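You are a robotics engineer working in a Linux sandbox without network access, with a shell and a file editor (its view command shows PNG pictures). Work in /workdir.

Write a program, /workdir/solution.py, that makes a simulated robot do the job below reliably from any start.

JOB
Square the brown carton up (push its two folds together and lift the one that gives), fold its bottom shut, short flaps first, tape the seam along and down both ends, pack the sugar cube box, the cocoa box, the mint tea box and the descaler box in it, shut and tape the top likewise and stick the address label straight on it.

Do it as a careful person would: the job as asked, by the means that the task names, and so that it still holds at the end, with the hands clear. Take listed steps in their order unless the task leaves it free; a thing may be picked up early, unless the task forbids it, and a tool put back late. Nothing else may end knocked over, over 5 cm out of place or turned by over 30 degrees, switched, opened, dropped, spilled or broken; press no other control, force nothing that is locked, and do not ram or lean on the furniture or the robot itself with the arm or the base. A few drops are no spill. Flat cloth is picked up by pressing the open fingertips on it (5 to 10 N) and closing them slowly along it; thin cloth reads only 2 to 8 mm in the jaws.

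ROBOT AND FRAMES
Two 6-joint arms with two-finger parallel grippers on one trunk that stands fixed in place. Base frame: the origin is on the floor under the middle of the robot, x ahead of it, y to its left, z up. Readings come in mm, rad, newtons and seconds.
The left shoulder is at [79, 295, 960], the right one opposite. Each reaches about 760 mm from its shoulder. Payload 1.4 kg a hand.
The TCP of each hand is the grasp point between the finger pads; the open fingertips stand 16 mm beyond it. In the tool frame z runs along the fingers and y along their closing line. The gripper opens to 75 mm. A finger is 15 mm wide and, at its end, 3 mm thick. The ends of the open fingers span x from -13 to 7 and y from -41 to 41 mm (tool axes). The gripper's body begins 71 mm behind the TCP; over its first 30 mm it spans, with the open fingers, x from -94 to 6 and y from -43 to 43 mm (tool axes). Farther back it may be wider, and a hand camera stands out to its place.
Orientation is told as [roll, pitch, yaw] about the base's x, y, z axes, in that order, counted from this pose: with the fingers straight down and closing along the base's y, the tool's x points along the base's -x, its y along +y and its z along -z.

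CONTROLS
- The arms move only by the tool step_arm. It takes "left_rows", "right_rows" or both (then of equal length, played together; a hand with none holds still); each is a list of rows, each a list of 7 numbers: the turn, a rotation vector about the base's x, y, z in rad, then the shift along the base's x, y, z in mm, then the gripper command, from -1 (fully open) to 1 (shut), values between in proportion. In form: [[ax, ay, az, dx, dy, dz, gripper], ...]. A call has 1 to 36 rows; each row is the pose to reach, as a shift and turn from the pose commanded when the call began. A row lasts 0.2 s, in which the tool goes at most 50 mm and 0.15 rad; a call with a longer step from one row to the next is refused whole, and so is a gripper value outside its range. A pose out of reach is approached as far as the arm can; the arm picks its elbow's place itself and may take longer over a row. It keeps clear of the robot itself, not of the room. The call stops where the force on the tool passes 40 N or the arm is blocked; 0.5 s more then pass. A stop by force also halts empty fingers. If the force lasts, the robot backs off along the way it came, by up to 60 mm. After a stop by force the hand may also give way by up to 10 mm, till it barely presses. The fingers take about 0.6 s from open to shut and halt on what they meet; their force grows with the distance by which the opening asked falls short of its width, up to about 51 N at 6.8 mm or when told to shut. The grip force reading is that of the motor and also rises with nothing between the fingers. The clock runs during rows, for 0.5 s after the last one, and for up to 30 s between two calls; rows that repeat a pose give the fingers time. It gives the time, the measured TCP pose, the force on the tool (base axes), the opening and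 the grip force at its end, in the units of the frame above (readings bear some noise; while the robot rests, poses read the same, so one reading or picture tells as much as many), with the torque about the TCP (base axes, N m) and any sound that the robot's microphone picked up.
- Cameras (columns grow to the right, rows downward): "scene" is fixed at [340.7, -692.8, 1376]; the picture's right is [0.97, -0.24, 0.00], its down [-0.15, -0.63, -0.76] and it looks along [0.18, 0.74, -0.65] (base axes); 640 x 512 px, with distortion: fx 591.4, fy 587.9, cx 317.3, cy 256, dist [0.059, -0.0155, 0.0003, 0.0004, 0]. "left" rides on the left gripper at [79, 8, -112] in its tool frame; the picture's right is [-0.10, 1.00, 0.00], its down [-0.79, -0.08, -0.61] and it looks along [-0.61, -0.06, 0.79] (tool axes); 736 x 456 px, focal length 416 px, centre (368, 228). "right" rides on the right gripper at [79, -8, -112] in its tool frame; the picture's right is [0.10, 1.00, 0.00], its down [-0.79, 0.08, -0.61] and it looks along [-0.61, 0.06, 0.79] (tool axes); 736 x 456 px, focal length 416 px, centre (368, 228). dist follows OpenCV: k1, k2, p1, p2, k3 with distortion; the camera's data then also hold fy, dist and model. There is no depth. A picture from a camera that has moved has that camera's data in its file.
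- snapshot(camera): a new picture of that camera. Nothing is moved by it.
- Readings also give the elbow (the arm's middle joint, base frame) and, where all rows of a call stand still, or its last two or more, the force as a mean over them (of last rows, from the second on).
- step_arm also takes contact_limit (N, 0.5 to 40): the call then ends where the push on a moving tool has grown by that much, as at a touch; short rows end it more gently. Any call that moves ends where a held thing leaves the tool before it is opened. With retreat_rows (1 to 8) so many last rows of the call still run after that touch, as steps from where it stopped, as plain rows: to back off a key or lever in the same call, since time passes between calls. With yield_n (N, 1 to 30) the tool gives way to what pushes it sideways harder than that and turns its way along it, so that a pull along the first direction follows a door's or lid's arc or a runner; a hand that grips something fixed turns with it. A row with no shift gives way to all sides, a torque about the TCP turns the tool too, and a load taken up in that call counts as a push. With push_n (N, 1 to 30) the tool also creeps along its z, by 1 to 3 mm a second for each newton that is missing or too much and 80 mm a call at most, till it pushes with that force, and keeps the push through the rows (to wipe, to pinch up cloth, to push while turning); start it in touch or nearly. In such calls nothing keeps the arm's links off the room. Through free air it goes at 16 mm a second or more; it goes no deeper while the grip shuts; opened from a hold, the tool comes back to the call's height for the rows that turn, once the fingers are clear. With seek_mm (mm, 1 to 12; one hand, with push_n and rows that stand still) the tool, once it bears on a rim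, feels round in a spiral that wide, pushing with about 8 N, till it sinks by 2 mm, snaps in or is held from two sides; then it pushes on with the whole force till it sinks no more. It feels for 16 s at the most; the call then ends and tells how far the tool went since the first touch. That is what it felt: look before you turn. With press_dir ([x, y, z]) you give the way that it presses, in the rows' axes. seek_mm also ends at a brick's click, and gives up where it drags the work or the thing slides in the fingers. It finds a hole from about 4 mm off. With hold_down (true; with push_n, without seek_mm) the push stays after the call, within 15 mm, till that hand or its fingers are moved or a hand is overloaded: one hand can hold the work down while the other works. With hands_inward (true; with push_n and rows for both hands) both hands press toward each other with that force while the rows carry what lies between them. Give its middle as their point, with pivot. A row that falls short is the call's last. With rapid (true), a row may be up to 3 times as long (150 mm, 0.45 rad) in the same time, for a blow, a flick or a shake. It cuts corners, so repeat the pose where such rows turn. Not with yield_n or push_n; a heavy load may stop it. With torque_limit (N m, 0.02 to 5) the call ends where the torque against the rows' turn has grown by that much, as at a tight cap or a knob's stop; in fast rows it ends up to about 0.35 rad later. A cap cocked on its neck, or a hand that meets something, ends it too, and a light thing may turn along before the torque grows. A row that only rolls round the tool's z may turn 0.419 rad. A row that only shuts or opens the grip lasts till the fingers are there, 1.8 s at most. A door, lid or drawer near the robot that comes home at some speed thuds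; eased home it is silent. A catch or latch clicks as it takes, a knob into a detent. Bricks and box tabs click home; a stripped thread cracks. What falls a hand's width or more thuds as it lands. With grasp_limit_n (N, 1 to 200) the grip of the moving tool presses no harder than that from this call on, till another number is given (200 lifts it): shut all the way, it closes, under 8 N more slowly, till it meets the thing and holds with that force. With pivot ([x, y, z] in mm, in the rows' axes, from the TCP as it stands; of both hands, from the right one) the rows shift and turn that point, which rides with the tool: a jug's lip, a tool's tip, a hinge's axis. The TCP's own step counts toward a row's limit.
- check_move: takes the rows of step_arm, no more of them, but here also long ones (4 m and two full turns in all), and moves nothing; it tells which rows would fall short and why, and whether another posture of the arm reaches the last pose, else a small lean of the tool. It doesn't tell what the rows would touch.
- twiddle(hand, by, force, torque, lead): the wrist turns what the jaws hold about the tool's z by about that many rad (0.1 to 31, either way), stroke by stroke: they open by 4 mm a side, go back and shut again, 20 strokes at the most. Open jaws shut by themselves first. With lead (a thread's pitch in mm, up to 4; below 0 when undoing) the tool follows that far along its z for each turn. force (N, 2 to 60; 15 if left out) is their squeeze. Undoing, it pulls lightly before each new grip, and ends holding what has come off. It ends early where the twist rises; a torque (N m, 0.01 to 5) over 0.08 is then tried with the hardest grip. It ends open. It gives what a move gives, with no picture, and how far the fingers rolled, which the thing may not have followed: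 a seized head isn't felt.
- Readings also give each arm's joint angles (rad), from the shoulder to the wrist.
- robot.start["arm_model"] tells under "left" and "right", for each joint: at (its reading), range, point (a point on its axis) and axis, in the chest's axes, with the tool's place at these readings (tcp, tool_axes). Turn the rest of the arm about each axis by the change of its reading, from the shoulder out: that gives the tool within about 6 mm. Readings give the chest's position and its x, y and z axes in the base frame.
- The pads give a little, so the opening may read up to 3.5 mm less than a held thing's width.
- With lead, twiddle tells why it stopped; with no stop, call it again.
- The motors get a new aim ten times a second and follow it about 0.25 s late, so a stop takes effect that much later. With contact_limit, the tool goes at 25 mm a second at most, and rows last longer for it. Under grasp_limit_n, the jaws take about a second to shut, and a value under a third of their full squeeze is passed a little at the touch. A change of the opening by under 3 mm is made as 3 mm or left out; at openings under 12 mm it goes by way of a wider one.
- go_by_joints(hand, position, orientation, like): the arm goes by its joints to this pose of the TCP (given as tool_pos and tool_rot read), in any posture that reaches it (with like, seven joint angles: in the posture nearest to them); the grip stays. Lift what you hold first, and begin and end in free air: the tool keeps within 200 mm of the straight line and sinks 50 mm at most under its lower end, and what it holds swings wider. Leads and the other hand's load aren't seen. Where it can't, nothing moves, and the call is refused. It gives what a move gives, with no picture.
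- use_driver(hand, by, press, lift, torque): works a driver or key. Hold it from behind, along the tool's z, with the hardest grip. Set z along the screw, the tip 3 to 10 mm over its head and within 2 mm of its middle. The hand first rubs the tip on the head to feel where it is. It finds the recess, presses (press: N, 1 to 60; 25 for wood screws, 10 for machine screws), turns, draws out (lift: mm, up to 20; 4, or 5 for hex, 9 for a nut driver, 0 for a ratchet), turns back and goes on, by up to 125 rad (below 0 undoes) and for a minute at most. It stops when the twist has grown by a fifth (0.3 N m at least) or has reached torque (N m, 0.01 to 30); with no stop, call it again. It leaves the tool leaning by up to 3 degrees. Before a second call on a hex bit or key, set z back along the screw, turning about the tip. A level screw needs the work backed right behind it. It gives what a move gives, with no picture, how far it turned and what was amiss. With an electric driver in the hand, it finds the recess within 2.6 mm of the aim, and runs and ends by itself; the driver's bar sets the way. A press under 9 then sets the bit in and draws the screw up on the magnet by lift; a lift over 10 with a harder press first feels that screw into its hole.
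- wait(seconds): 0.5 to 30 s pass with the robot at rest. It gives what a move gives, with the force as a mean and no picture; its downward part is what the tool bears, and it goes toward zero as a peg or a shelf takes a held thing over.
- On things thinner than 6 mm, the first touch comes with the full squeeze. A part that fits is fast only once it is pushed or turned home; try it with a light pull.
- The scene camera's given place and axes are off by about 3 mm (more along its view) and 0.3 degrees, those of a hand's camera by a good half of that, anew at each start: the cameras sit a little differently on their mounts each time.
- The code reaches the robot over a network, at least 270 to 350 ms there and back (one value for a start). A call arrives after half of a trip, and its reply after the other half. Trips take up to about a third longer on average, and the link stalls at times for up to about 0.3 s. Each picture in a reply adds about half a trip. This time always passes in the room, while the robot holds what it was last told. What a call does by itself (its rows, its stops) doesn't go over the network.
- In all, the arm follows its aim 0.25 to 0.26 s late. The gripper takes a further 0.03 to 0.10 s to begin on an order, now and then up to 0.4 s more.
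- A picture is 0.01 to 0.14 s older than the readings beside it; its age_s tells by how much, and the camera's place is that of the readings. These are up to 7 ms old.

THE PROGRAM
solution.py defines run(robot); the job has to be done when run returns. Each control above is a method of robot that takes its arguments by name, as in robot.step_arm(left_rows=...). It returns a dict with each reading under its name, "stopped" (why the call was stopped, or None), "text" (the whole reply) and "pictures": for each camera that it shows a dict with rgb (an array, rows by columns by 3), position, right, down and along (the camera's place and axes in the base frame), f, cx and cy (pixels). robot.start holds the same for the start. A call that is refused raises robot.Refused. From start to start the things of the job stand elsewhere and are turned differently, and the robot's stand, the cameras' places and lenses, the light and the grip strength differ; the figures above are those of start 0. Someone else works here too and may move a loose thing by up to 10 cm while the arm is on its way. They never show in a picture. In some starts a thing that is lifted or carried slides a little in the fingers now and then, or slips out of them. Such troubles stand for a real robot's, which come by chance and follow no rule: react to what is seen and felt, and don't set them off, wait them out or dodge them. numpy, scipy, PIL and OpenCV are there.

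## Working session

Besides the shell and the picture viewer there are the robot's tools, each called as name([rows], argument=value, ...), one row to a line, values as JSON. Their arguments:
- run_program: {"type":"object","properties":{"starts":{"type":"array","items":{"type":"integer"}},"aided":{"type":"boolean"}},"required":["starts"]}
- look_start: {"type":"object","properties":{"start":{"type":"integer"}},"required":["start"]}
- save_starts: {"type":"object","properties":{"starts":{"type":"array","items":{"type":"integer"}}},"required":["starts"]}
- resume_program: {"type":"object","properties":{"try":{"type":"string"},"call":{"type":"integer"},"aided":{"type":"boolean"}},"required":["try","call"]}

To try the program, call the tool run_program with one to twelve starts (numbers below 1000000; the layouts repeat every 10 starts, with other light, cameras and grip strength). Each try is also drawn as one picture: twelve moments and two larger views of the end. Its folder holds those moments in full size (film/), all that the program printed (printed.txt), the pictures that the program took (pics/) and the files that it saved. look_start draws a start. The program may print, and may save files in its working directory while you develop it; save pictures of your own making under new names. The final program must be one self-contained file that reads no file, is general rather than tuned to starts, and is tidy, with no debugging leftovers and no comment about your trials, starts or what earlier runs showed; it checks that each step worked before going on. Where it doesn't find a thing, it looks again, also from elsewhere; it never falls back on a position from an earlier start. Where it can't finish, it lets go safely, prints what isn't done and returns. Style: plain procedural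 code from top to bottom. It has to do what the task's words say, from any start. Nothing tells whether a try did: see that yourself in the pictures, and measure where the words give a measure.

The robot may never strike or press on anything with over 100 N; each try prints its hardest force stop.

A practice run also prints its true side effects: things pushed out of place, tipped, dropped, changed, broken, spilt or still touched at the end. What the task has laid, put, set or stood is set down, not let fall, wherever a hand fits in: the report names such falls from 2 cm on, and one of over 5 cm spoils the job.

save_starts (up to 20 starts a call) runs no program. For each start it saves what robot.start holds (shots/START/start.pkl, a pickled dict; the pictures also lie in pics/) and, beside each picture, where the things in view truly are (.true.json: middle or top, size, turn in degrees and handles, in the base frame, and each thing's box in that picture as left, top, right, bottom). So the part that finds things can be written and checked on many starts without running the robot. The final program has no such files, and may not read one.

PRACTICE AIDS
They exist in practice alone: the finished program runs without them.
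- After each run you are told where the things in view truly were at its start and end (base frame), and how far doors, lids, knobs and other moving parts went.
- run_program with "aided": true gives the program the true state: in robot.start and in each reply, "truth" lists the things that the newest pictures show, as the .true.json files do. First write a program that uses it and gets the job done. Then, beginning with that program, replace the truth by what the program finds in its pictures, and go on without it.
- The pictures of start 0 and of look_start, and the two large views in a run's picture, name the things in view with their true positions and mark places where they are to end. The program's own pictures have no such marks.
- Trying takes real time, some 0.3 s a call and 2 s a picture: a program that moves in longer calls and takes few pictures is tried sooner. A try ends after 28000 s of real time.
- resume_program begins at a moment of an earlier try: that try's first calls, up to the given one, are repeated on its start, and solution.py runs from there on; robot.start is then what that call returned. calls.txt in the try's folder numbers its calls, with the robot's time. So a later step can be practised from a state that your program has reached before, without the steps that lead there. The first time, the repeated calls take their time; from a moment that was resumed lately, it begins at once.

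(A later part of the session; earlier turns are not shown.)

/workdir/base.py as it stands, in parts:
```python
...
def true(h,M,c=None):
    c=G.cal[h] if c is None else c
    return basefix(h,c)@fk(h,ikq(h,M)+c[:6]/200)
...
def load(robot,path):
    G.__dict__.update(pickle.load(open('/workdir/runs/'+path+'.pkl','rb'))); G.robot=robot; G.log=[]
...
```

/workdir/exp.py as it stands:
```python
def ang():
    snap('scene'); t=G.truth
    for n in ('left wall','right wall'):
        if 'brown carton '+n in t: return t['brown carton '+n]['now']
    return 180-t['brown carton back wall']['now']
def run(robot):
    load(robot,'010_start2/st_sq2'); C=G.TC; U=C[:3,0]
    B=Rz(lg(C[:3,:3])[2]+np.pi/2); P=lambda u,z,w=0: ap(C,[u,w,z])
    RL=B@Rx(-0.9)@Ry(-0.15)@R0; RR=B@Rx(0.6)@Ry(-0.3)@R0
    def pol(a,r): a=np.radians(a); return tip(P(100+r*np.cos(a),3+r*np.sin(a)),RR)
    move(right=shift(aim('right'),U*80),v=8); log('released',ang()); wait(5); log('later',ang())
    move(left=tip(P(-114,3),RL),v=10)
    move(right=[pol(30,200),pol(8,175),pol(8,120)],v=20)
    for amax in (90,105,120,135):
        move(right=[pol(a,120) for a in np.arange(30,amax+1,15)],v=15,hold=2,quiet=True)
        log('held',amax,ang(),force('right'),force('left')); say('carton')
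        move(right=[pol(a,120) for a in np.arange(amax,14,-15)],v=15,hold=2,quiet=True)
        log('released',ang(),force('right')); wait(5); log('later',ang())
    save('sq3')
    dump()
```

View /workdir/tmp/m.png

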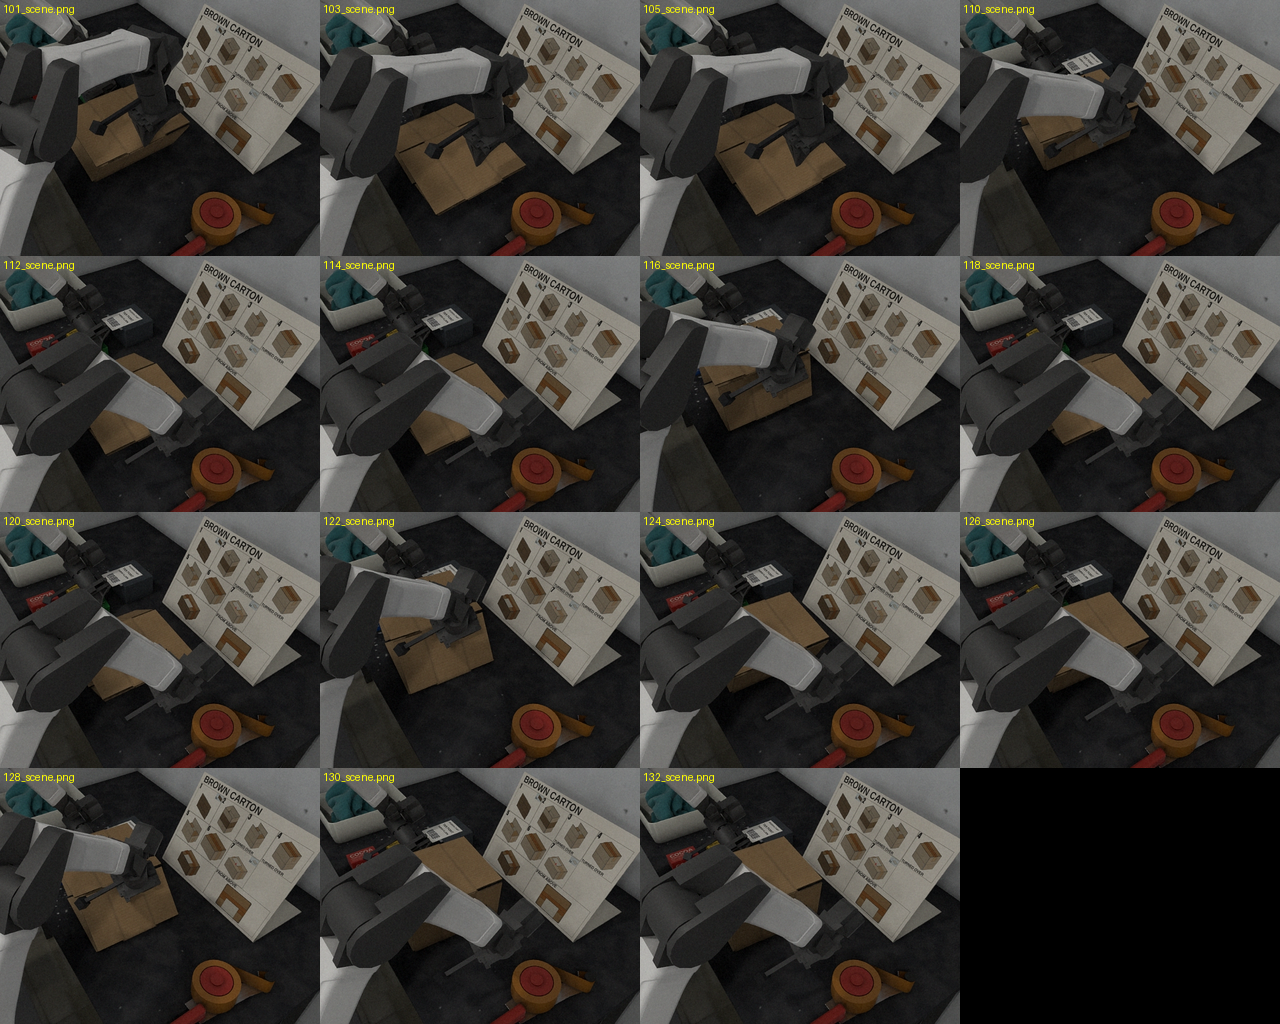

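```bash
cd /workdir; ls; wc -l base.py vis.py exp.py; cat base.py
```

```text
base.py
cal1.py
cal2.py
cal3.py
exp.py
last.sh
mk.sh
mont.py
pics
runs
shots
solution.py
start0
tmp
vis.py
  188 base.py
  170 vis.py
   20 exp.py
  378 total
import numpy as np, cv2, pickle, time
from scipy.spatial.transform import Rotation as Rot
from scipy.optimize import least_squares
np.set_printoptions(precision=1,suppress=True,linewidth=200)
R0=np.diag([-1.,1,-1])
EX,EY,EZ=np.eye(3)
SIDE={'left':1.,'right':-1.}
LIM=np.array([[-2.583,3.019],[-1.536,2.059],[0.035,3.054],[-1.536,1.536],[0.035,3.107],[-2.059,2.059]])
def rv(v): return Rot.from_rotvec(v).as_matrix()
def lg(R): return Rot.from_matrix(R).as_rotvec()
def Rx(a): return rv(EX*a)
def Ry(a): return rv(EY*a)
def Rz(a): return rv(EZ*a)
def Rof(rpy): return Rot.from_euler('xyz',rpy).as_matrix()@R0
def rpy(R): return Rot.from_matrix(R@R0).as_euler('xyz')
def unit(v): v=np.asarray(v,float); return v/np.linalg.norm(v)
def T(p,R=np.eye(3)):
    M=np.eye(4); M[:3,:3]=R; M[:3,3]=p; return M
def inv(M): return T(-M[:3,:3].T@M[:3,3],M[:3,:3].T)
def ap(M,p): return np.asarray(p,float)@M[:3,:3].T+M[:3,3]
def fk(h,q,full=False):
    s=-SIDE[h]
    R=Rz(s*q[0]); p=np.array([60,300*SIDE[h],960.])+R@[20,0,0]; pts=[p]
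    R=R@Ry(q[1]); p=p+R@[0,0,264]; pts.append(p)
    R=R@Ry(q[2]); p=p+R@[-60,0,245]; pts.append(p)
    R=R@Ry(q[3]); p=p+R@[0,0,74]; pts.append(p)
    R=R@Rx(s*(q[4]-np.pi/2))@Rz(s*q[5])
    M=T(p+R@[44,0,166.3],R)
    return (M,pts) if full else M
def ik(h,M):
    s=-SIDE[h]; R=M[:3,:3]; W=M[:3,3]-R@[44,0,166.3]-[60,300*SIDE[h],960.]
    az=np.arctan2(W[1],W[0]); Rl=Rz(-az)@R; z=Rl[:,2]
    th=np.arctan2(z[0],z[2]); 
    if th<-0.5: th+=2*np.pi
    b=-np.arcsin(np.clip(z[1],-1,1))
    R6=(Ry(th)@Rx(b)).T@Rl; q6=np.arctan2(R6[1,0],R6[0,0])
    r=np.hypot(W[0],W[1])-20-74*np.sin(th); zz=W[2]-74*np.cos(th)
    L2=np.hypot(245,60); d=np.hypot(r,zz); c=(d*d-264**2-L2**2)/(2*264*L2)
    if abs(c)>1: return None
    e=np.arccos(c); q2=np.arctan2(r,zz)-np.arctan2(L2*np.sin(e),264+L2*np.cos(e)); q3=e+np.arctan2(60,245)
    return np.array([s*az,q2,q3,th-q2-q3,np.pi/2+s*b,s*q6])
def margin(h,M):
    q=ik(h,M)
    if q is None: return -1.
    return float(min((q-LIM[:,0]).min(),(LIM[:,1]-q).min(),q[2]-0.45))
CAM={}
for h_,s_ in SIDE.items():
    a_=unit([-0.61,-0.06*s_,0.79]); r_=np.array([-0.1*s_,1,0]); r_=unit(r_-a_*(a_@r_))
    CAM[h_]=T([79,8*s_,-112],np.c_[r_,np.cross(a_,r_),a_])
class S: pass
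G=S()
G.cal={h:np.zeros(18) for h in SIDE}; G.scene=np.zeros(6)
def dT(x): return T(x[:3],rv(np.asarray(x[3:6])/200))
def basefix(h,c): 
    o=T([60,300*SIDE[h],960.]); return o@dT(c[6:12])@inv(o)
def ikq(h,M):
    q=ik(h,M)
    if q is None: raise ValueError(f'unreachable {h} {M[:3,3]}')
    return q
def true(h,M,c=None):
    c=G.cal[h] if c is None else c
    return basefix(h,c)@fk(h,ikq(h,M)+c[:6]/200)
def qread(h,M):
    q=ik(h,inv(basefix(h,G.cal[h]))@M)
    return None if q is None else q-G.cal[h][:6]/200
def read(h,M):
    q=qread(h,M)
    if q is None: raise ValueError(f'unreachable {h} {M[:3,3]}')
    return fk(h,q)
def room(h,M):
    q=qread(h,M)
    if q is None: return -1.
    return float(min((q-LIM[:,0]).min(),(LIM[:,1]-q).min(),q[2]-0.45))
def joints(r,h): return np.delete(np.array(r[h+'_joint angles']),2)
def meas(h,r=None):
    r=r or G.last
    return T(r[h+'_tool_pos'],Rof(r[h+'_tool_rot']))
def here(h): return true(h,meas(h))
def aim(h): return true(h,G.cmd[h])
def force(h): return np.array(G.last.get(h+'_mean force',G.last[h+'_wrist_force']))
def width(h): return G.last[h+'_gripper_width']
LOGF=None
def log(*a):
    global LOGF
    LOGF=LOGF or open('dbg.txt','w'); print(*a,file=LOGF,flush=True)
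def init(robot):
    G.robot=robot; G.last=robot.start; G.n=0; G.log=[]; G.truth={}
    if 'left_tool_pos' in G.last:
        G.cmd={h:meas(h) for h in SIDE}; G.grip={h:-1. for h in SIDE}
def save(name):
    pickle.dump({k:v for k,v in G.__dict__.items() if k not in('robot','log')},open(f'st_{name}.pkl','wb')); print('SAVED',name,'call',G.n)
def load(robot,path):
    G.__dict__.update(pickle.load(open('/workdir/runs/'+path+'.pkl','rb'))); G.robot=robot; G.log=[]
def interp(A,B,t):
    return T(A[:3,3]+(B[:3,3]-A[:3,3])*t,rv(lg(B[:3,:3]@A[:3,:3].T)*t)@A[:3,:3])
def nsteps(A,B,v,w=None):
    w=w or min(0.13,v*0.005)
    return max(1,int(np.ceil(max(np.linalg.norm(B[:3,3]-A[:3,3])/v,np.linalg.norm(lg(B[:3,:3]@A[:3,:3].T))/w))))
def play(paths,grips={},quiet=False,**kw):
    n=len(next(iter(paths.values())))
    for i in range(0,n,36):
        args={}; Q={h:[read(h,M) for M in P[i:i+36]] for h,P in paths.items()}
        for h,P in Q.items():
            C=G.cmd[h]; g=grips.get(h,G.grip[h]); g=np.broadcast_to(g,n)
            args[h+'_rows']=[[round(float(x),5) for x in list(lg(M[:3,:3]@C[:3,:3].T))+list(M[:3,3]-C[:3,3])+[gg]] for M,gg in zip(P,g[i:i+36])]
        r=G.robot.step_arm(**args,**kw); G.n+=1; G.last=r
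        short=[k for k in r if 'out of reach' in k]
        for h,P in Q.items():
            G.cmd[h]=meas(h) if r['stopped'] or short or 'push_n' in kw or 'yield_n' in kw else P[-1]
            G.grip[h]=args[h+'_rows'][-1][6]
        extra=[l for l in r['text'].split('\n') if not l.startswith(('left_','right_','chest','clock','left joints','right joints'))]
        if not quiet or extra:
            log(f'#{G.n} t={r["clock"]}',*[f'{h[0].upper()} {here(h)[:3,3]} e={meas(h)[:3,3]-P[-1][:3,3]} r={np.degrees(lg(meas(h)[:3,:3]@P[-1][:3,:3].T))} F={force(h)} w={width(h)}/{r[h+"_grasp_force"]};' for h,P in Q.items()],extra or '')
        if r['stopped'] or short: break
    return r
def move(v=35,w=None,hold=0,grips={},**kw):
    goals={h:kw.pop(h) for h in SIDE if h in kw}
    goals={h:(g if isinstance(g,list) else [g]) for h,g in goals.items()}
    paths={h:[] for h in goals}; cur={h:aim(h) for h in goals}
    for k in range(len(next(iter(goals.values())))):
        n=max(nsteps(cur[h],goals[h][k],v,w) for h in goals)
        for h in goals:
            paths[h]+=[interp(cur[h],goals[h][k],(i+1)/n) for i in range(n)]; cur[h]=goals[h][k]
    for h in goals:
        paths[h]+=[cur[h]]*hold
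        m=min(room(h,M) for M in paths[h])
        if m<0.01: log('MARGIN',h,m,qread(h,min(paths[h],key=lambda M:room(h,M))))
    return play(paths,grips,**kw)
def settle(tol=1.5,n=3,**goals):
    for k in range(n):
        new={}
        for h,M in goals.items():
            H=here(h); e=M[:3,3]-H[:3,3]; w=lg(M[:3,:3]@H[:3,:3].T); A=aim(h)
            if np.linalg.norm(e)>tol or np.linalg.norm(w)>tol*0.012: new[h]=T(A[:3,3]+e,rv(w)@A[:3,:3])
        if not new: break
        move(v=10,hold=1,quiet=True,**new)
    log('   settled',*[(h,here(h)[:3,3]-M[:3,3]) for h,M in goals.items()])
def jmove(v=42,grips={},quiet=False,**goals):
    qs={h:(qread(h,aim(h)),qread(h,M)) for h,M in goals.items()}
    for h,M in goals.items(): assert room(h,M)>0,(h,qs[h][1])
    n=2
    while True:
        P={h:[true(h,fk(h,a+(b-a)*i/n)) for i in range(n+1)] for h,(a,b) in qs.items()}
        if max(nsteps(a,b,v,0.13) for p in P.values() for a,b in zip(p,p[1:]))==1: break
        n+=1+n//6
    return play({h:p[1:] for h,p in P.items()},grips,quiet)
def grip(h,g,n=3,**kw): return play({h:[aim(h)]*n},{h:g},**kw)
def gap(w): return 1-2*w/75
def wait(s): G.last=G.robot.wait(seconds=s); G.n+=1
def shift(M,d): return T(M[:3,3]+np.asarray(d,float),M[:3,:3])
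def snap(c):
    r=G.robot.snapshot(camera=c); G.n+=1
    p=r['pictures'][c]; G.truth={t['name']:t for t in r.get('truth',[])}
    p['raw']=T(p['position'],np.c_[p['right'],p['down'],p['along']]); p['name']=c
    if c!='scene': p['hand']=meas(c); p['mount']=inv(meas(c))@p['raw']; p['width']=width(c)
    p['pose']=campose(p)
    G.log.append(dict(n=G.n,cam=c,pic=p,truth=G.truth,hands={h:here(h) for h in SIDE},read={k:v for k,v in G.last.items() if k not in('pictures','truth')}))
    return p
def campose(p,c=None):
    h=p['name']
    if h=='scene': return p['raw']@dT(G.scene if c is None else c)
    c=G.cal[h] if c is None else c
    return true(h,p['hand'],c)@p['mount']@dT(c[12:])
def dump(): pickle.dump(G.log,open('log.pkl','wb'))
def view(h,target,az,el,dist,row=110,col=368,roll=0.):
    d=np.array([np.cos(az)*np.cos(el),np.sin(az)*np.cos(el),-np.sin(el)])
    r=np.array([-np.sin(az),np.cos(az),0]); Rc=np.c_[r,np.cross(d,r),d]@Rz(roll)
    ray=unit([(col-368)/416,(row-228)/416,1]); ax=np.cross(ray,EZ); 
    Rc=Rc@rv(unit(ax)*np.arccos(ray[2])) if np.linalg.norm(ax)>1e-6 else Rc
    return T(np.asarray(target,float)-d*dist,Rc)@inv(CAM[h])
def say(*names):
    o=[]
    for n,t in G.truth.items():
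        if any(k in n for k in names):
            n=n.replace('brown carton ','').replace(' flap','').replace('bottom','b').replace('top','t')
            o.append(f"{n}={t['now']:.0f}" if 'now' in t else f"{n}={t.get('centre',t.get('top'))},y{t.get('yaw')},t{t.get('tilt')}")
    log('   TRUE',' | '.join(sorted(o)))
KJ=np.array([80,80,80,10,10,10.])
TIP=np.array([-3,0,16.])
def tip(p,R,at=TIP): return T(np.asarray(p,float)-R@at,R)
def jac(h,q,at):
    M=fk(h,q); J=[]
    for d in np.eye(6)*1e-5:
        N=fk(h,q+d); J.append(np.r_[(ap(N,at)-ap(M,at))/1000,lg(N[:3,:3]@M[:3,:3].T)]/1e-5)
    return np.array(J).T
def press(h,M,F,at=TIP):
    q=qread(h,M); return true(h,fk(h,q+jac(h,q+G.cal[h][:6]/200,at)[:3].T@F/KJ))
def tipof(h,at=TIP): return ap(here(h),at)
```

```bash
cd /workdir; cat vis.py; cat exp.py; cat mk.sh last.sh mont.py
```

```text
TH=3.2
CORN=np.array([(a,b,c) for a in(0,1) for b in(0,1) for c in(0,1)],float)
EDG=np.array([(i,j) for i in range(8) for j in range(i+1,8) if bin(i^j).count('1')==1])
def slab(o,a,b,c): return o+CORN@np.array([a,b,c])
def panels(skew,flaps=np.zeros(8)):
    """carton frame: origin mid of front wall's outer face, x along it (left fold at -x), y bottom->top, z inward.
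    flaps: bottom front,right,back,left then top"""
    d=np.array([np.cos(skew),0,np.sin(skew)])*150
    c=[np.array([-105,0,TH]),np.array([105,0,TH])]; c+=[c[1]+d,c[0]+d]
    out=[]; fl=[[],[]]
    for i in range(4):
        a,b=c[i],c[(i+1)%4]; e=unit(b-a); n=np.array([e[2],0,-e[0]]); hh=47. if i%2 else 50.5
        out.append(slab(a-EY*hh,b-a,EY*2*hh,n*TH))
        for k,s in enumerate((-1,1)):
            f=flaps[4*k+i]; v=EY*s*np.cos(f)-n*np.sin(f); m=n*np.cos(f)+EY*s*np.sin(f)
            fl[k].append(slab(a+e*3+EY*s*hh+n*TH/2-m*TH/2,b-a-6*e,v*76.3,m*TH))
    return np.array(out+fl[0]+fl[1])
def proj(p,X,C=None):
    Q=ap(inv(p['pose'] if C is None else C),X); z=np.maximum(Q[...,2],5); x=Q[...,0]/z; y=Q[...,1]/z
    if 'dist' in p:
        k1,k2,p1,p2,k3=p['dist']; r=np.minimum(x*x+y*y,1.5); g=1+r*(k1+r*(k2+r*k3))
        x,y=x*g+2*p1*x*y+p2*(r+2*x*x),y*g+p1*(r+2*y*y)+2*p2*x*y
    return np.stack([x*p['f']+p['cx']-PIXOFF,y*p.get('fy',p['f'])+p['cy']-PIXOFF],-1)
PIXOFF=0.5
def sample(img,u): 
    return cv2.remap(img,u[...,0].astype('f4').reshape(len(u),-1),u[...,1].astype('f4').reshape(len(u),-1),cv2.INTER_LINEAR,borderMode=cv2.BORDER_REPLICATE).reshape(u.shape[:-1]+img.shape[2:])
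def brown(p):
    a=cv2.GaussianBlur(p['rgb'].astype('f4'),(0,0),0.7); return a[...,0]-a[...,2]
def outline(p,B,C=None,step=8.,valid=None):
    H,W=p['rgb'].shape[:2]; U=proj(p,B,C); m=np.zeros((2*H,2*W),'u1')
    for u in U: cv2.fillConvexPoly(m,cv2.convexHull(np.clip((u*2+0.5)*4,-1e5,1e5).astype('i4')),1,shift=2)
    idx=[]
    for k,b in enumerate(B):
        for i,j in EDG:
            n=int(np.linalg.norm(b[i]-b[j])/step)
            idx+=[(k*8+i,k*8+j,(t+0.5)/n) for t in range(n)]
    idx=np.array(idx); I,J,t=idx[:,0].astype(int),idx[:,1].astype(int),idx[:,2:]
    V=B.reshape(-1,3); X=V[I]*(1-t)+V[J]*t; u=proj(p,X,C); d=proj(p,X+(V[J]-V[I])*0.01,C)-u
    n=np.c_[d[:,1],-d[:,0]]/np.maximum(np.linalg.norm(d,axis=1,keepdims=True),1e-9)
    def ins(o): q=np.round((u+n*o)*2+0.5).astype(int); return m[np.clip(q[:,1],0,2*H-1),np.clip(q[:,0],0,2*W-1)]>0
    a=ins(0.7)|ins(3)|ins(6); b=ins(-0.7)|ins(-3)|ins(-6); n[a]*=-1
    keep=(a!=b)&(u[:,0]>4)&(u[:,0]<W-5)&(u[:,1]>4)&(u[:,1]<H-5)
    if valid is not None: keep&=valid[np.clip(u[:,1].astype(int),0,H-1),np.clip(u[:,0].astype(int),0,W-1)]
    return I[keep],J[keep],t[keep],u[keep],n[keep]
def edges(F,u,n,rad,valid=None,thr=4):
    o=np.arange(-rad-1,rad+1.1,0.5); pr=sample(F,u[:,None]+n[:,None]*o[None,:,None])
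    g=(pr[:,:-4]-pr[:,4:]); o=o[2:-2]
    k=np.clip((g*(1-0.3*abs(o)/rad)).argmax(1),1,len(o)-2); i=np.arange(len(u))
    a,b,c=g[i,k-1],g[i,k],g[i,k+1]; off=o[k]+0.25*np.clip((a-c)/np.minimum(a-2*b+c,-1e-6),-2,2)
    e=u+n*off[:,None]; ok=b>thr
    if valid is not None: ok&=valid[np.clip(e[:,1].astype(int),0,F.shape[0]-1),np.clip(e[:,0].astype(int),0,F.shape[1]-1)]
    return e,ok
def draw(p,B,C=None,col=(0,255,0),img=None):
    img=p['rgb'].copy() if img is None else img
    for u in proj(p,B,C):
        for i,j in EDG: cv2.line(img,tuple((u[i]*4).astype(int).clip(-9999,9999).tolist()),tuple((u[j]*4).astype(int).clip(-9999,9999).tolist()),col,1,cv2.LINE_AA,2)
    return img

FINGER=np.array([(7,0,16),(-13,0,16),(7,3.5,16),(-13,3.5,16),(7,0,-71),(7,23,-62),(7,23,-71),(7,6,-8),(-62,0,-48),(-62,0,-71),(-62,23,-62),(-62,23,-71)],float)
def handparts(w):
    out=[]
    for s in(1,-1):
        f=FINGER*[1,s,1]+[0,s*w/2,0]; out.append(f)
        out.append(slab(np.array([-96,s*w/2,-72.]),EX*60,EY*s*24,EZ*22))
        out.append(slab(np.array([-36,s*(w/2+23),-80.]),EX*44,EY*-s*62,EZ*18))
    out.append(slab(np.array([-94,-43,-101.]),EX*100,EY*86,EZ*30))
    out.append(slab(np.array([-76,-32,-240.]),EX*64,EY*64,EZ*140))
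    return out
def paint(m,p,X,C=None):
    if ap(inv(p['pose'] if C is None else C),X)[:,2].min()>15:
        cv2.fillConvexPoly(m,cv2.convexHull(np.clip(proj(p,X,C),-5e3,5e3).astype('i4')),1)
def fingerfree(p,grow=12):
    m=np.zeros(p['rgb'].shape[:2],'u1')
    for X in handparts(p['width'])[:-1]: paint(m,p,X,p['mount'])
    return cv2.dilate(m,np.ones((2*grow+1,2*grow+1),'u1'))==0
def backproj(p,u,z):
    K=np.array([[p['f'],0,p['cx']-PIXOFF],[0,p.get('fy',p['f']),p['cy']-PIXOFF],[0,0,1]])
    x=cv2.undistortPoints(np.asarray(u,float).reshape(-1,1,2),K,np.array(p.get('dist',np.zeros(5)),float))[:,0]
    d=np.c_[x,np.ones(len(x))]@p['pose'][:3,:3].T; o=p['pose'][:3,3]
    return o+d*((z-o[2])/d[:,2])[:,None]
def topview(p,z,x0,x1,y0,y1,s=0.5):
    X,Y=np.meshgrid(np.arange(x0,x1,1/s),np.arange(y0,y1,1/s))
    u=proj(p,np.stack([X,Y,X*0+z],-1)).astype('f4')
    return cv2.remap(p['rgb'],u[...,0],u[...,1],cv2.INTER_LINEAR)
def iscard(rgb):
    a=cv2.GaussianBlur(rgb.astype('f4'),(0,0),1); R,Gr,B=a.transpose(2,0,1); s=R+Gr+B+1
    return ((R-B)/s>0.08)&((R-B)/s<0.29)&((Gr-B)/(R-B+1e-3)>0.33)&((Gr-B)/(R-B+1e-3)<0.75)&(R-B>10)
FLAT=panels(np.radians(2.2))
def fitpose(p,B,C,rads,valid=None):
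    F=brown(p); V=B.reshape(-1,3); x=np.zeros(6)
    for rad in rads:
        I,J,t,u,n=outline(p,B,C@dT(x),valid=valid)
        if len(u)<20: return C,np.eye(6),0.
        e,ok=edges(F,u,n,rad,valid,6); X=V[I]*(1-t)+V[J]*t
        f=lambda x: np.r_[((proj(p,X,C@dT(x))-e)*n).sum(1)[ok],x*0.01*rad]
        s=least_squares(f,x,loss='cauchy',f_scale=rad/4); x=s.x
    return C@dT(x),s.jac.T@s.jac,(abs(f(x)[:-6])<1.2).sum()/len(u)
def find_flat(p):
    m=cv2.morphologyEx(iscard(topview(p,760,150,800,-500,400)).astype('u1'),cv2.MORPH_CLOSE,np.ones((5,5),'u1'))
    m=cv2.morphologyEx(m,cv2.MORPH_OPEN,np.ones((15,15),'u1'))
    c=max(cv2.findContours(m,cv2.RETR_EXTERNAL,cv2.CHAIN_APPROX_NONE)[0],key=cv2.contourArea)
    (cx,cy),(a,b),ang=cv2.minAreaRect(c); yaw=np.radians(ang+(90 if b>a else 0)); yaw=yaw%np.pi-np.pi
    TC=T([150+2*cx,-500+2*cy,750],Rz(yaw))@T([-75,0,0]); x=np.zeros(3); F=brown(p)
    pose=lambda x: TC@T([x[0],x[1],0],Rz(x[2]/200))
    for rad in (12,6,3,2):
        I,J,t,u,n=outline(p,ap(pose(x),FLAT)); e,ok=edges(F,u,n,rad); V=FLAT.reshape(-1,3); X=V[I]*(1-t)+V[J]*t
        f=lambda x: ((proj(p,ap(pose(x),X))-e)*n).sum(1)[ok]
        x=least_squares(f,x,loss='cauchy',f_scale=rad/4).x
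    return pose(x),(abs(f(x))<1.2).sum()/len(u)
HANDPTS=np.array([(0,40,16),(0,-40,16),(-94,60,-60),(-94,-60,-60),(100,0,-112),(-44,0,-240.)])
def okpose(h,q):
    P=ap(fk(h,q),HANDPTS)
    return P[:,2].min()>850 and P[:,0].max()<620 and P[:,0].min()>200 and (P[:,1]*SIDE[h]).min()>-250
PRIOR=np.r_[2.5,6,6,8,6,8, 10,5,4,1.5,3,1.5, 2,2,3,0.8,0.8,0.8]
def calib_views(h,TC,q0,n):
    rng=np.random.default_rng(1)
    P=ap(TC,[(u,w,5) for u,w in [(-105,-120),(-105,0),(-105,120),(75,125),(75,-125),(255,-125),(255,0),(255,125)]])
    cand=[]
    for k in range(20000):
        q=rng.uniform(LIM[:,0]+0.15,LIM[:,1]-0.15); q[0]=rng.uniform(-0.3,1.3); q[2]=rng.uniform(0.6,2.6)
        q[3]=rng.uniform(1.9,3.5)-q[1]-q[2]
        if abs(q[3])>1.4 or not okpose(h,q): continue
        C=fk(h,q)@CAM[h]; X=ap(inv(C),P)
        if X[:,2].min()<80 or X[:,2].mean()>420: continue
        u=X[:,:2]/X[:,2:]*416+[368,228]
        vis=(u[:,0]>15)&(u[:,0]<720)&(u[:,1]>15)&((u[:,1]<160)|((u[:,1]<340)&(u[:,0]>275)&(u[:,0]<445))|((u[:,1]<270)&(abs(u[:,0]-368)>260)))
        if vis.sum()<5: continue
        J=[]
        for d in np.diag(PRIOR):
            E=inv(C)@basefix(h,d)@fk(h,q+d[:6]/200)@CAM[h]@dT(d[12:]); J.append(np.r_[ap(E,X.mean(0))-X.mean(0),lg(E[:3,:3])*100])
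        cand.append((q,np.array(J)@np.array(J).T))
        if len(cand)>=80: break
    H=np.eye(18); pick=[]
    for k in range(n):
        i=max(range(len(cand)),key=lambda i:np.linalg.slogdet(H+cand[i][1])[1]); q,Hi=cand.pop(i); H=H+Hi; pick.append(q)
    out=[]
    while pick:
        q=pick.pop(int(np.argmin([abs(q-q0).max() for q in pick])))
        if all(okpose(h,q0+(q-q0)*t) for t in np.linspace(0.1,1,10)): out.append(q); q0=q
    return out
def adjust(obs,TC):
    """obs: (picture, camera pose in carton frame, information)"""
    Ls=[np.linalg.cholesky(np.linalg.inv(np.linalg.inv(H)+np.diag([.5,.5,.5,1,1,1])*(0.02 if p['name']=='scene' else 0.3))).T for p,C,H in obs]
    def f(x):
        c={'left':x[:18],'right':x[18:36],'scene':x[36:42]}; A=inv(TC@T([x[42],x[43],0],Rz(x[44]/200))); r=[]
        for (p,C,H),L in zip(obs,Ls):
            E=inv(C)@A@campose(p,c[p['name']]); r.append(L@np.r_[E[:3,3],lg(E[:3,:3])*200]*0.6)
        return np.concatenate(r+[x[:18]/PRIOR,x[18:36]/PRIOR,x[36:42]/[3,3,6,1,1,1],x[42:]/30])
    s=least_squares(f,np.r_[G.cal['left'],G.cal['right'],G.scene,0,0,0],loss='soft_l1',f_scale=2,max_nfev=10); x=s.x
    G.cal={'left':x[:18],'right':x[18:36]}; G.scene=x[36:42]
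    log('adjust rms',np.sqrt(np.mean(s.fun**2)).round(2),x[:18],x[18:36],x[36:])
    return TC@T([x[42],x[43],0],Rz(x[44]/200))
PARKQ=np.array([-0.9,0.0,1.7,1.2,1.57,0]); HOMEQ=np.array([0.3,0.2,1.5,1.2,1.57,0])
def park(*hs): jmove(**{h:true(h,fk(h,PARKQ)) for h in hs or SIDE})
def home(*hs): jmove(**{h:true(h,fk(h,HOMEQ)) for h in hs or SIDE})
def calibrate():
    park(); p=snap('scene'); TC,sc=find_flat(p); log('flat',TC[:3,3],np.degrees(lg(TC[:3,:3])),sc)
    C,H,sc=fitpose(p,FLAT,inv(TC)@p['pose'],(3,2)); obs=[(p,C,H)]
    for h in ('right','left'):
        home(h); scs=[]
        for k,q in enumerate(calib_views(h,TC,HOMEQ,12)):
            jmove(quiet=True,**{h:true(h,fk(h,q))}); p=snap(h)
            C,H,sc=fitpose(p,FLAT,inv(TC)@p['pose'],(50,30,15,8,4,3),fingerfree(p)); scs.append(round(sc,2))
            if sc>0.75:
                obs.append((p,C,H))
                if k<3: TC=adjust(obs,TC)
        log(h,scs); TC=adjust(obs,TC)
        home(h); park(h)
    log('flat',TC[:3,3],np.degrees(lg(TC[:3,:3])))
    G.TC=TC
def ang():
    snap('scene'); t=G.truth
    for n in ('left wall','right wall'):
        if 'brown carton '+n in t: return t['brown carton '+n]['now']
    return 180-t['brown carton back wall']['now']
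def run(robot):
    load(robot,'010_start2/st_sq2'); C=G.TC; U=C[:3,0]
    B=Rz(lg(C[:3,:3])[2]+np.pi/2); P=lambda u,z,w=0: ap(C,[u,w,z])
    RL=B@Rx(-0.9)@Ry(-0.15)@R0; RR=B@Rx(0.6)@Ry(-0.3)@R0
    def pol(a,r): a=np.radians(a); return tip(P(100+r*np.cos(a),3+r*np.sin(a)),RR)
    move(right=shift(aim('right'),U*80),v=8); log('released',ang()); wait(5); log('later',ang())
    move(left=tip(P(-114,3),RL),v=10)
    move(right=[pol(30,200),pol(8,175),pol(8,120)],v=20)
    for amax in (90,105,120,135):
        move(right=[pol(a,120) for a in np.arange(30,amax+1,15)],v=15,hold=2,quiet=True)
        log('held',amax,ang(),force('right'),force('left')); say('carton')
        move(right=[pol(a,120) for a in np.arange(amax,14,-15)],v=15,hold=2,quiet=True)
        log('released',ang(),force('right')); wait(5); log('later',ang())
    save('sq3')
    dump()
cat base.py vis.py $@ exp.py > solution.py
D=$(ls -dt runs/*/ | head -1); echo $D; cut -c1-${1:-260} $D/dbg.txt
import sys,glob
from PIL import Image, ImageDraw
# usage: mont.py out cols scale files...
out=sys.argv[1]; cols=int(sys.argv[2]); sc=float(sys.argv[3]); fs=sys.argv[4:]
ims=[Image.open(f).convert('RGB') for f in fs]
ims=[im.resize((int(im.width*sc),int(im.height*sc)),Image.LANCZOS) for im in ims]
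w=max(i.width for i in ims); h=max(i.height for i in ims)
rows=(len(ims)+cols-1)//cols
W=Image.new('RGB',(w*cols,h*rows))
for j,im in enumerate(ims):
    d=ImageDraw.Draw(im); d.text((3,3),'/'.join(fs[j].split('/')[-1:]),fill=(255,255,0))
    W.paste(im,((j%cols)*w,(j//cols)*h))
W.save(out)
```

View /workdir/start0/pics/000_scene.png

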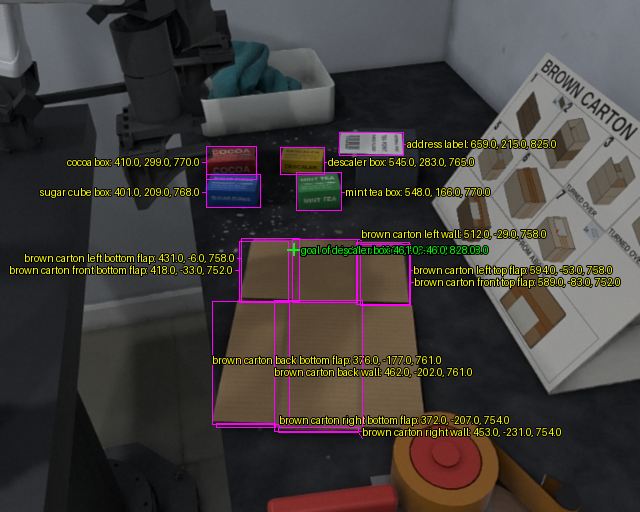

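```bash
cd /workdir; ls shots/0 shots/0/pics; python3 -c "
import json
d=json.load(open('shots/0/pics/000_scene.true.json'))
for t in (d if isinstance(d,list) else d.get('things',d)): print(json.dumps(t))
"; ls runs; ls runs/004_start0/pics | head -50; ls tmp
```

```text
shots/0:
pics
start.pkl

shots/0/pics:
000_left.json
000_left.png
000_left.true.json
000_right.json
000_right.png
000_right.true.json
000_scene.json
000_scene.png
000_scene.true.json
{"name": "brown carton", "centre": [504.0, -58.0, 752.0], "size": [210.0, 101.0, 4.0], "yaw": -106.0, "tilt": 0, "foot_top_z": [750.0, 753.0]}
{"name": "sugar cube box", "centre": [401.0, 209.0, 768.0], "size": [88.0, 52.0, 36.0], "yaw": -18.0, "tilt": 0, "foot_top_z": [750.0, 786.0], "box": [206, 174, 260, 207]}
{"name": "brown carton inside", "top": [461.0, -46.0, 828.0], "size": [198.0, 138.0], "yaw": -106.0}
{"name": "cocoa box", "centre": [410.0, 299.0, 770.0], "size": [90.0, 50.0, 40.0], "yaw": -9.0, "tilt": 0, "foot_top_z": [750.0, 790.0], "box": [206, 146, 256, 179]}
{"name": "mint tea box", "centre": [548.0, 166.0, 770.0], "size": [75.0, 54.0, 40.0], "yaw": -7.0, "tilt": 0, "foot_top_z": [750.0, 790.0], "box": [296, 172, 341, 210]}
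{"name": "descaler box", "centre": [545.0, 283.0, 765.0], "size": [80.0, 46.0, 30.0], "yaw": -19.0, "tilt": 0, "foot_top_z": [750.0, 780.0], "box": [280, 147, 324, 174]}
{"name": "address label", "centre": [659.0, 215.0, 825.0], "size": [76.0, 114.0, 0.0], "yaw": -108.0, "tilt": 0, "foot_top_z": [824.0, 826.0], "box": [339, 132, 403, 155]}
{"name": "brown carton front bottom flap", "centre": [418.0, -33.0, 752.0], "handles": [[399.0, 8.0, 752.0]], "moves": "turns", "axis": [0.28, 0.96, 0.0], "pivot": [455.0, -44.0, 752.0], "now": 0.0, "shut_open": [90.0, 0.0], "box": [239, 241, 288, 302]}
{"name": "brown carton left bottom flap", "centre": [431.0, -6.0, 758.0], "handles": [[395.0, -20.0, 759.0]], "moves": "turns", "axis": [-0.28, -0.96, 0.03], "pivot": [467.0, -16.0, 758.0], "now": 0.0, "shut_open": [90.0, 0.0], "box": [241, 238, 299, 301]}
{"name": "brown carton back bottom flap", "centre": [376.0, -177.0, 761.0], "handles": [[338.0, -202.0, 761.0]], "moves": "turns", "axis": [-0.28, -0.96, 0.0], "pivot": [413.0, -188.0, 761.0], "now": 0.0, "shut_open": [90.0, 0.0], "box": [212, 301, 289, 424]}
{"name": "brown carton right bottom flap", "centre": [372.0, -207.0, 754.0], "handles": [[350.0, -176.0, 754.0]], "moves": "turns", "axis": [0.28, 0.96, -0.03], "pivot": [408.0, -218.0, 754.0], "now": -0.0, "shut_open": [90.0, 0.0], "box": [216, 423, 275, 427]}
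{"name": "brown carton left wall", "centre": [512.0, -29.0, 758.0], "moves": "turns", "axis": [-0.96, 0.28, 0.0], "pivot": [491.0, -101.0, 759.0], "now": 2.0, "shut_open": [90.0, 0.0], "box": [292, 239, 357, 302]}
{"name": "brown carton back wall", "centre": [462.0, -202.0, 761.0], "moves": "turns", "axis": [-0.96, 0.28, 0.0], "pivot": [432.0, -303.0, 759.0], "now": 178.0, "shut_open": [90.0, 0.0], "box": [274, 300, 362, 431]}
{"name": "brown carton right wall", "centre": [453.0, -231.0, 754.0], "moves": "turns", "axis": [-0.96, 0.28, 0.0], "pivot": [474.0, -159.0, 753.0], "now": 2.0, "shut_open": [90.0, 0.0], "box": [278, 427, 358, 432]}
{"name": "brown carton left top flap", "centre": [594.0, -53.0, 758.0], "handles": [[622.0, -62.0, 758.0]], "moves": "turns", "axis": [0.28, 0.96, -0.03], "pivot": [557.0, -43.0, 758.0], "now": 0.0, "shut_open": [90.0, 0.0], "box": [356, 242, 409, 304]}
{"name": "brown carton front top flap", "centre": [589.0, -83.0, 752.0], "handles": [[618.0, -92.0, 752.0]], "moves": "turns", "axis": [-0.28, -0.96, 0.0], "pivot": [552.0, -73.0, 752.0], "now": 0.0, "shut_open": [90.0, 0.0], "box": [360, 244, 410, 305]}
002_start1
003_start0
004_start0
005_start14
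005_start2
005_start4
005_start7
006_start2
007_start2
008_start2
009_start2
010_start2
011_start2
000_left.json
000_left.png
000_right.json
000_right.png
000_scene.json
000_scene.png
002_right.json
002_right.png
005_right.json
005_right.png
008_right.json
008_right.png
010_right.json
010_right.png
014_right.json
014_right.png
016_right.json
016_right.png
019_right.json
019_right.png
021_right.json
021_right.png
024_left.json
024_left.png
026_left.json
026_left.png
029_left.json
029_left.png
cal1.pkl
m.png
m2.png
mask_left.png
mask_right.png
scenes0.png
scenes1.png
scenes2.png
```

```bash
cd /workdir; python3 mont.py tmp/m.png 2 1.0 runs/004_start0/pics/0{02,05,08,10,14,16}_right.png; cat runs/011_start2/printed.txt | tail -5; ls runs/011_start2; python3 - <<E
import json,glob
for s in range(10):
    for c in ('scene','right','left'):
        d=json.load(open(f'shots/{s}/pics/000_{c}.true.json'))
        for t in d:
            if 'gun' in t['name'] or 'tape' in t['name']: print(s,c,json.dumps(t))
E
```

```text
SAVED sq3 call 107
calls.txt
dbg.txt
film
film.png
log.pkl
pics
printed.txt
solution.py
st_sq3.pklTraceback (most recent call last):
  File "<stdin>", line 6, in <module>
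TypeError: string indices must be integers, not 'str'
```

View /workdir/tmp/m.png

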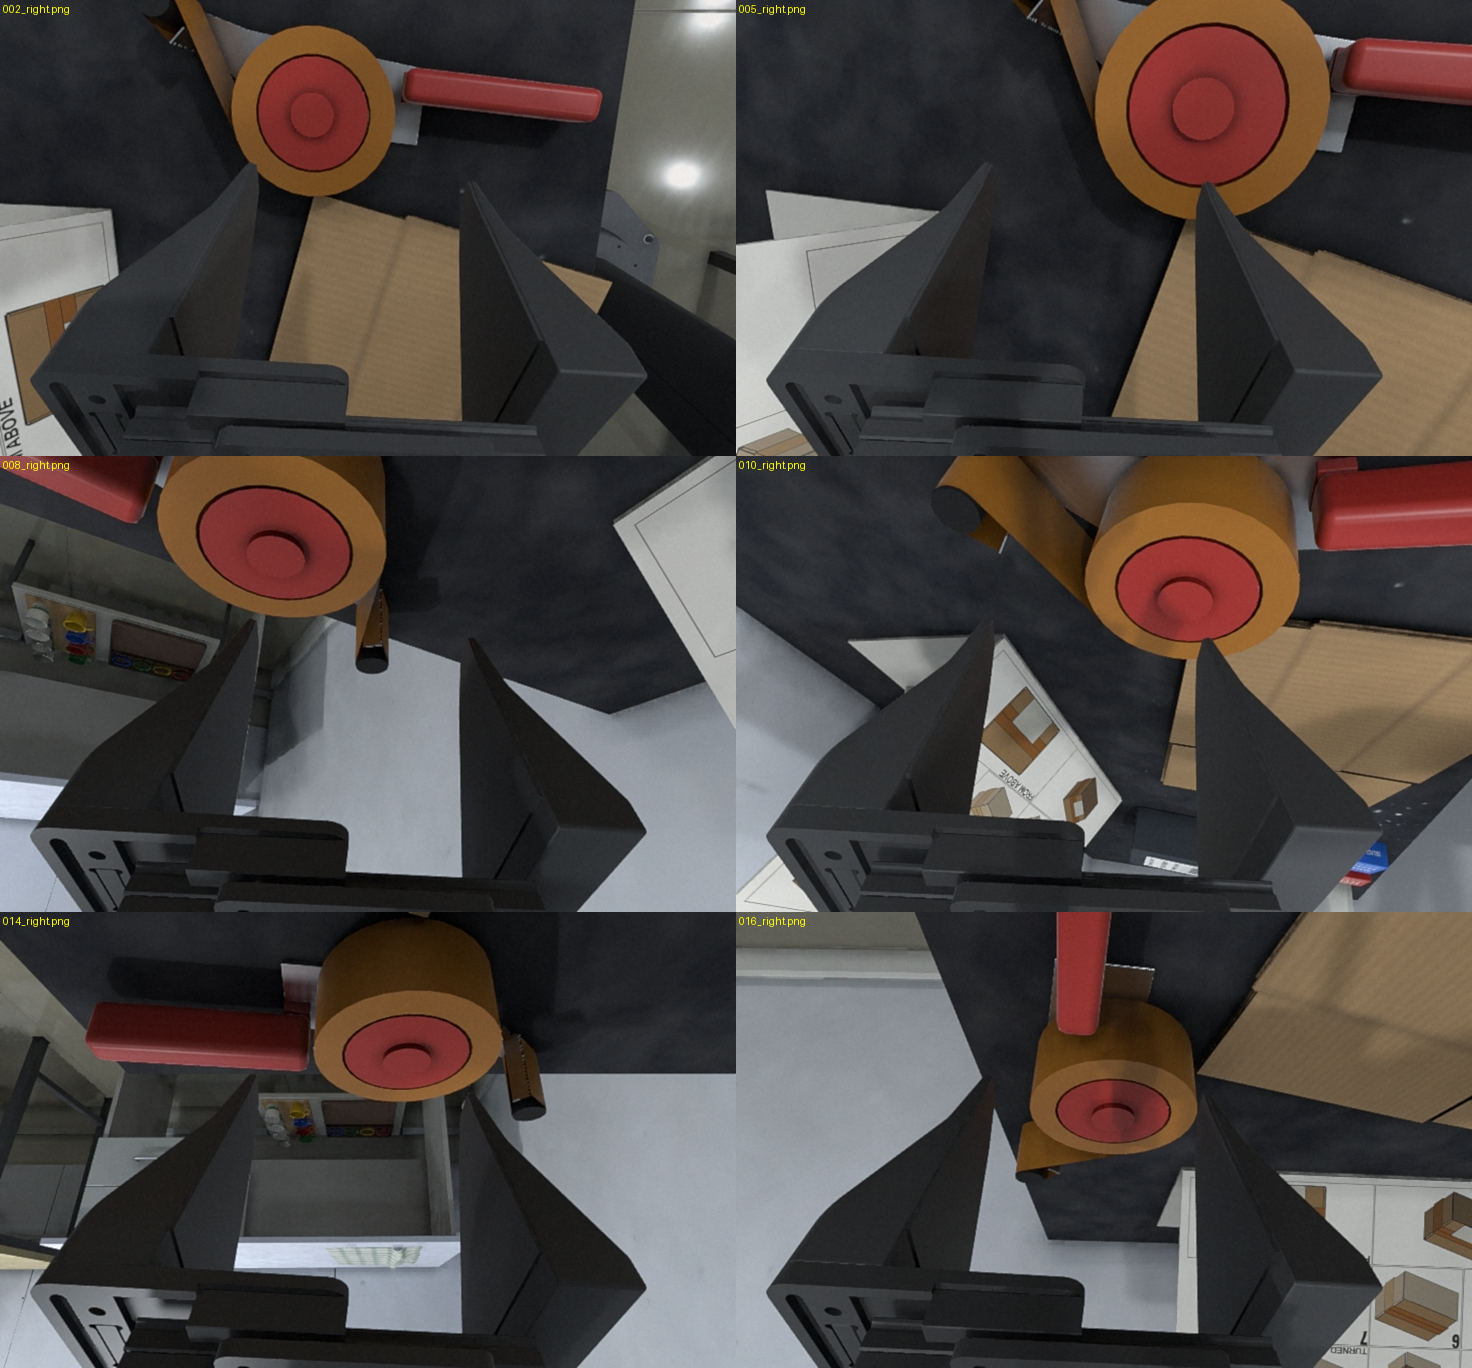

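```bash
cd /workdir; python3 mont.py tmp/m.png 2 1.2 runs/004_start0/pics/0{19,21}_right.png runs/004_start0/pics/0{24,26}_left.png; python3 - <<E
import json,glob
for s in range(10):
    for c in ('scene','right','left'):
        d=json.load(open(f'shots/{s}/pics/000_{c}.true.json'))
        for t in d['things']:
            if 'gun' in t['name'] or 'tape' in t['name']: print(s,c,json.dumps(t))
print(d.keys(), {k:v for k,v in d.items() if k!='things'})
E
```

```text
dict_keys(['time_s', 'things']) {'time_s': 0.0}
```

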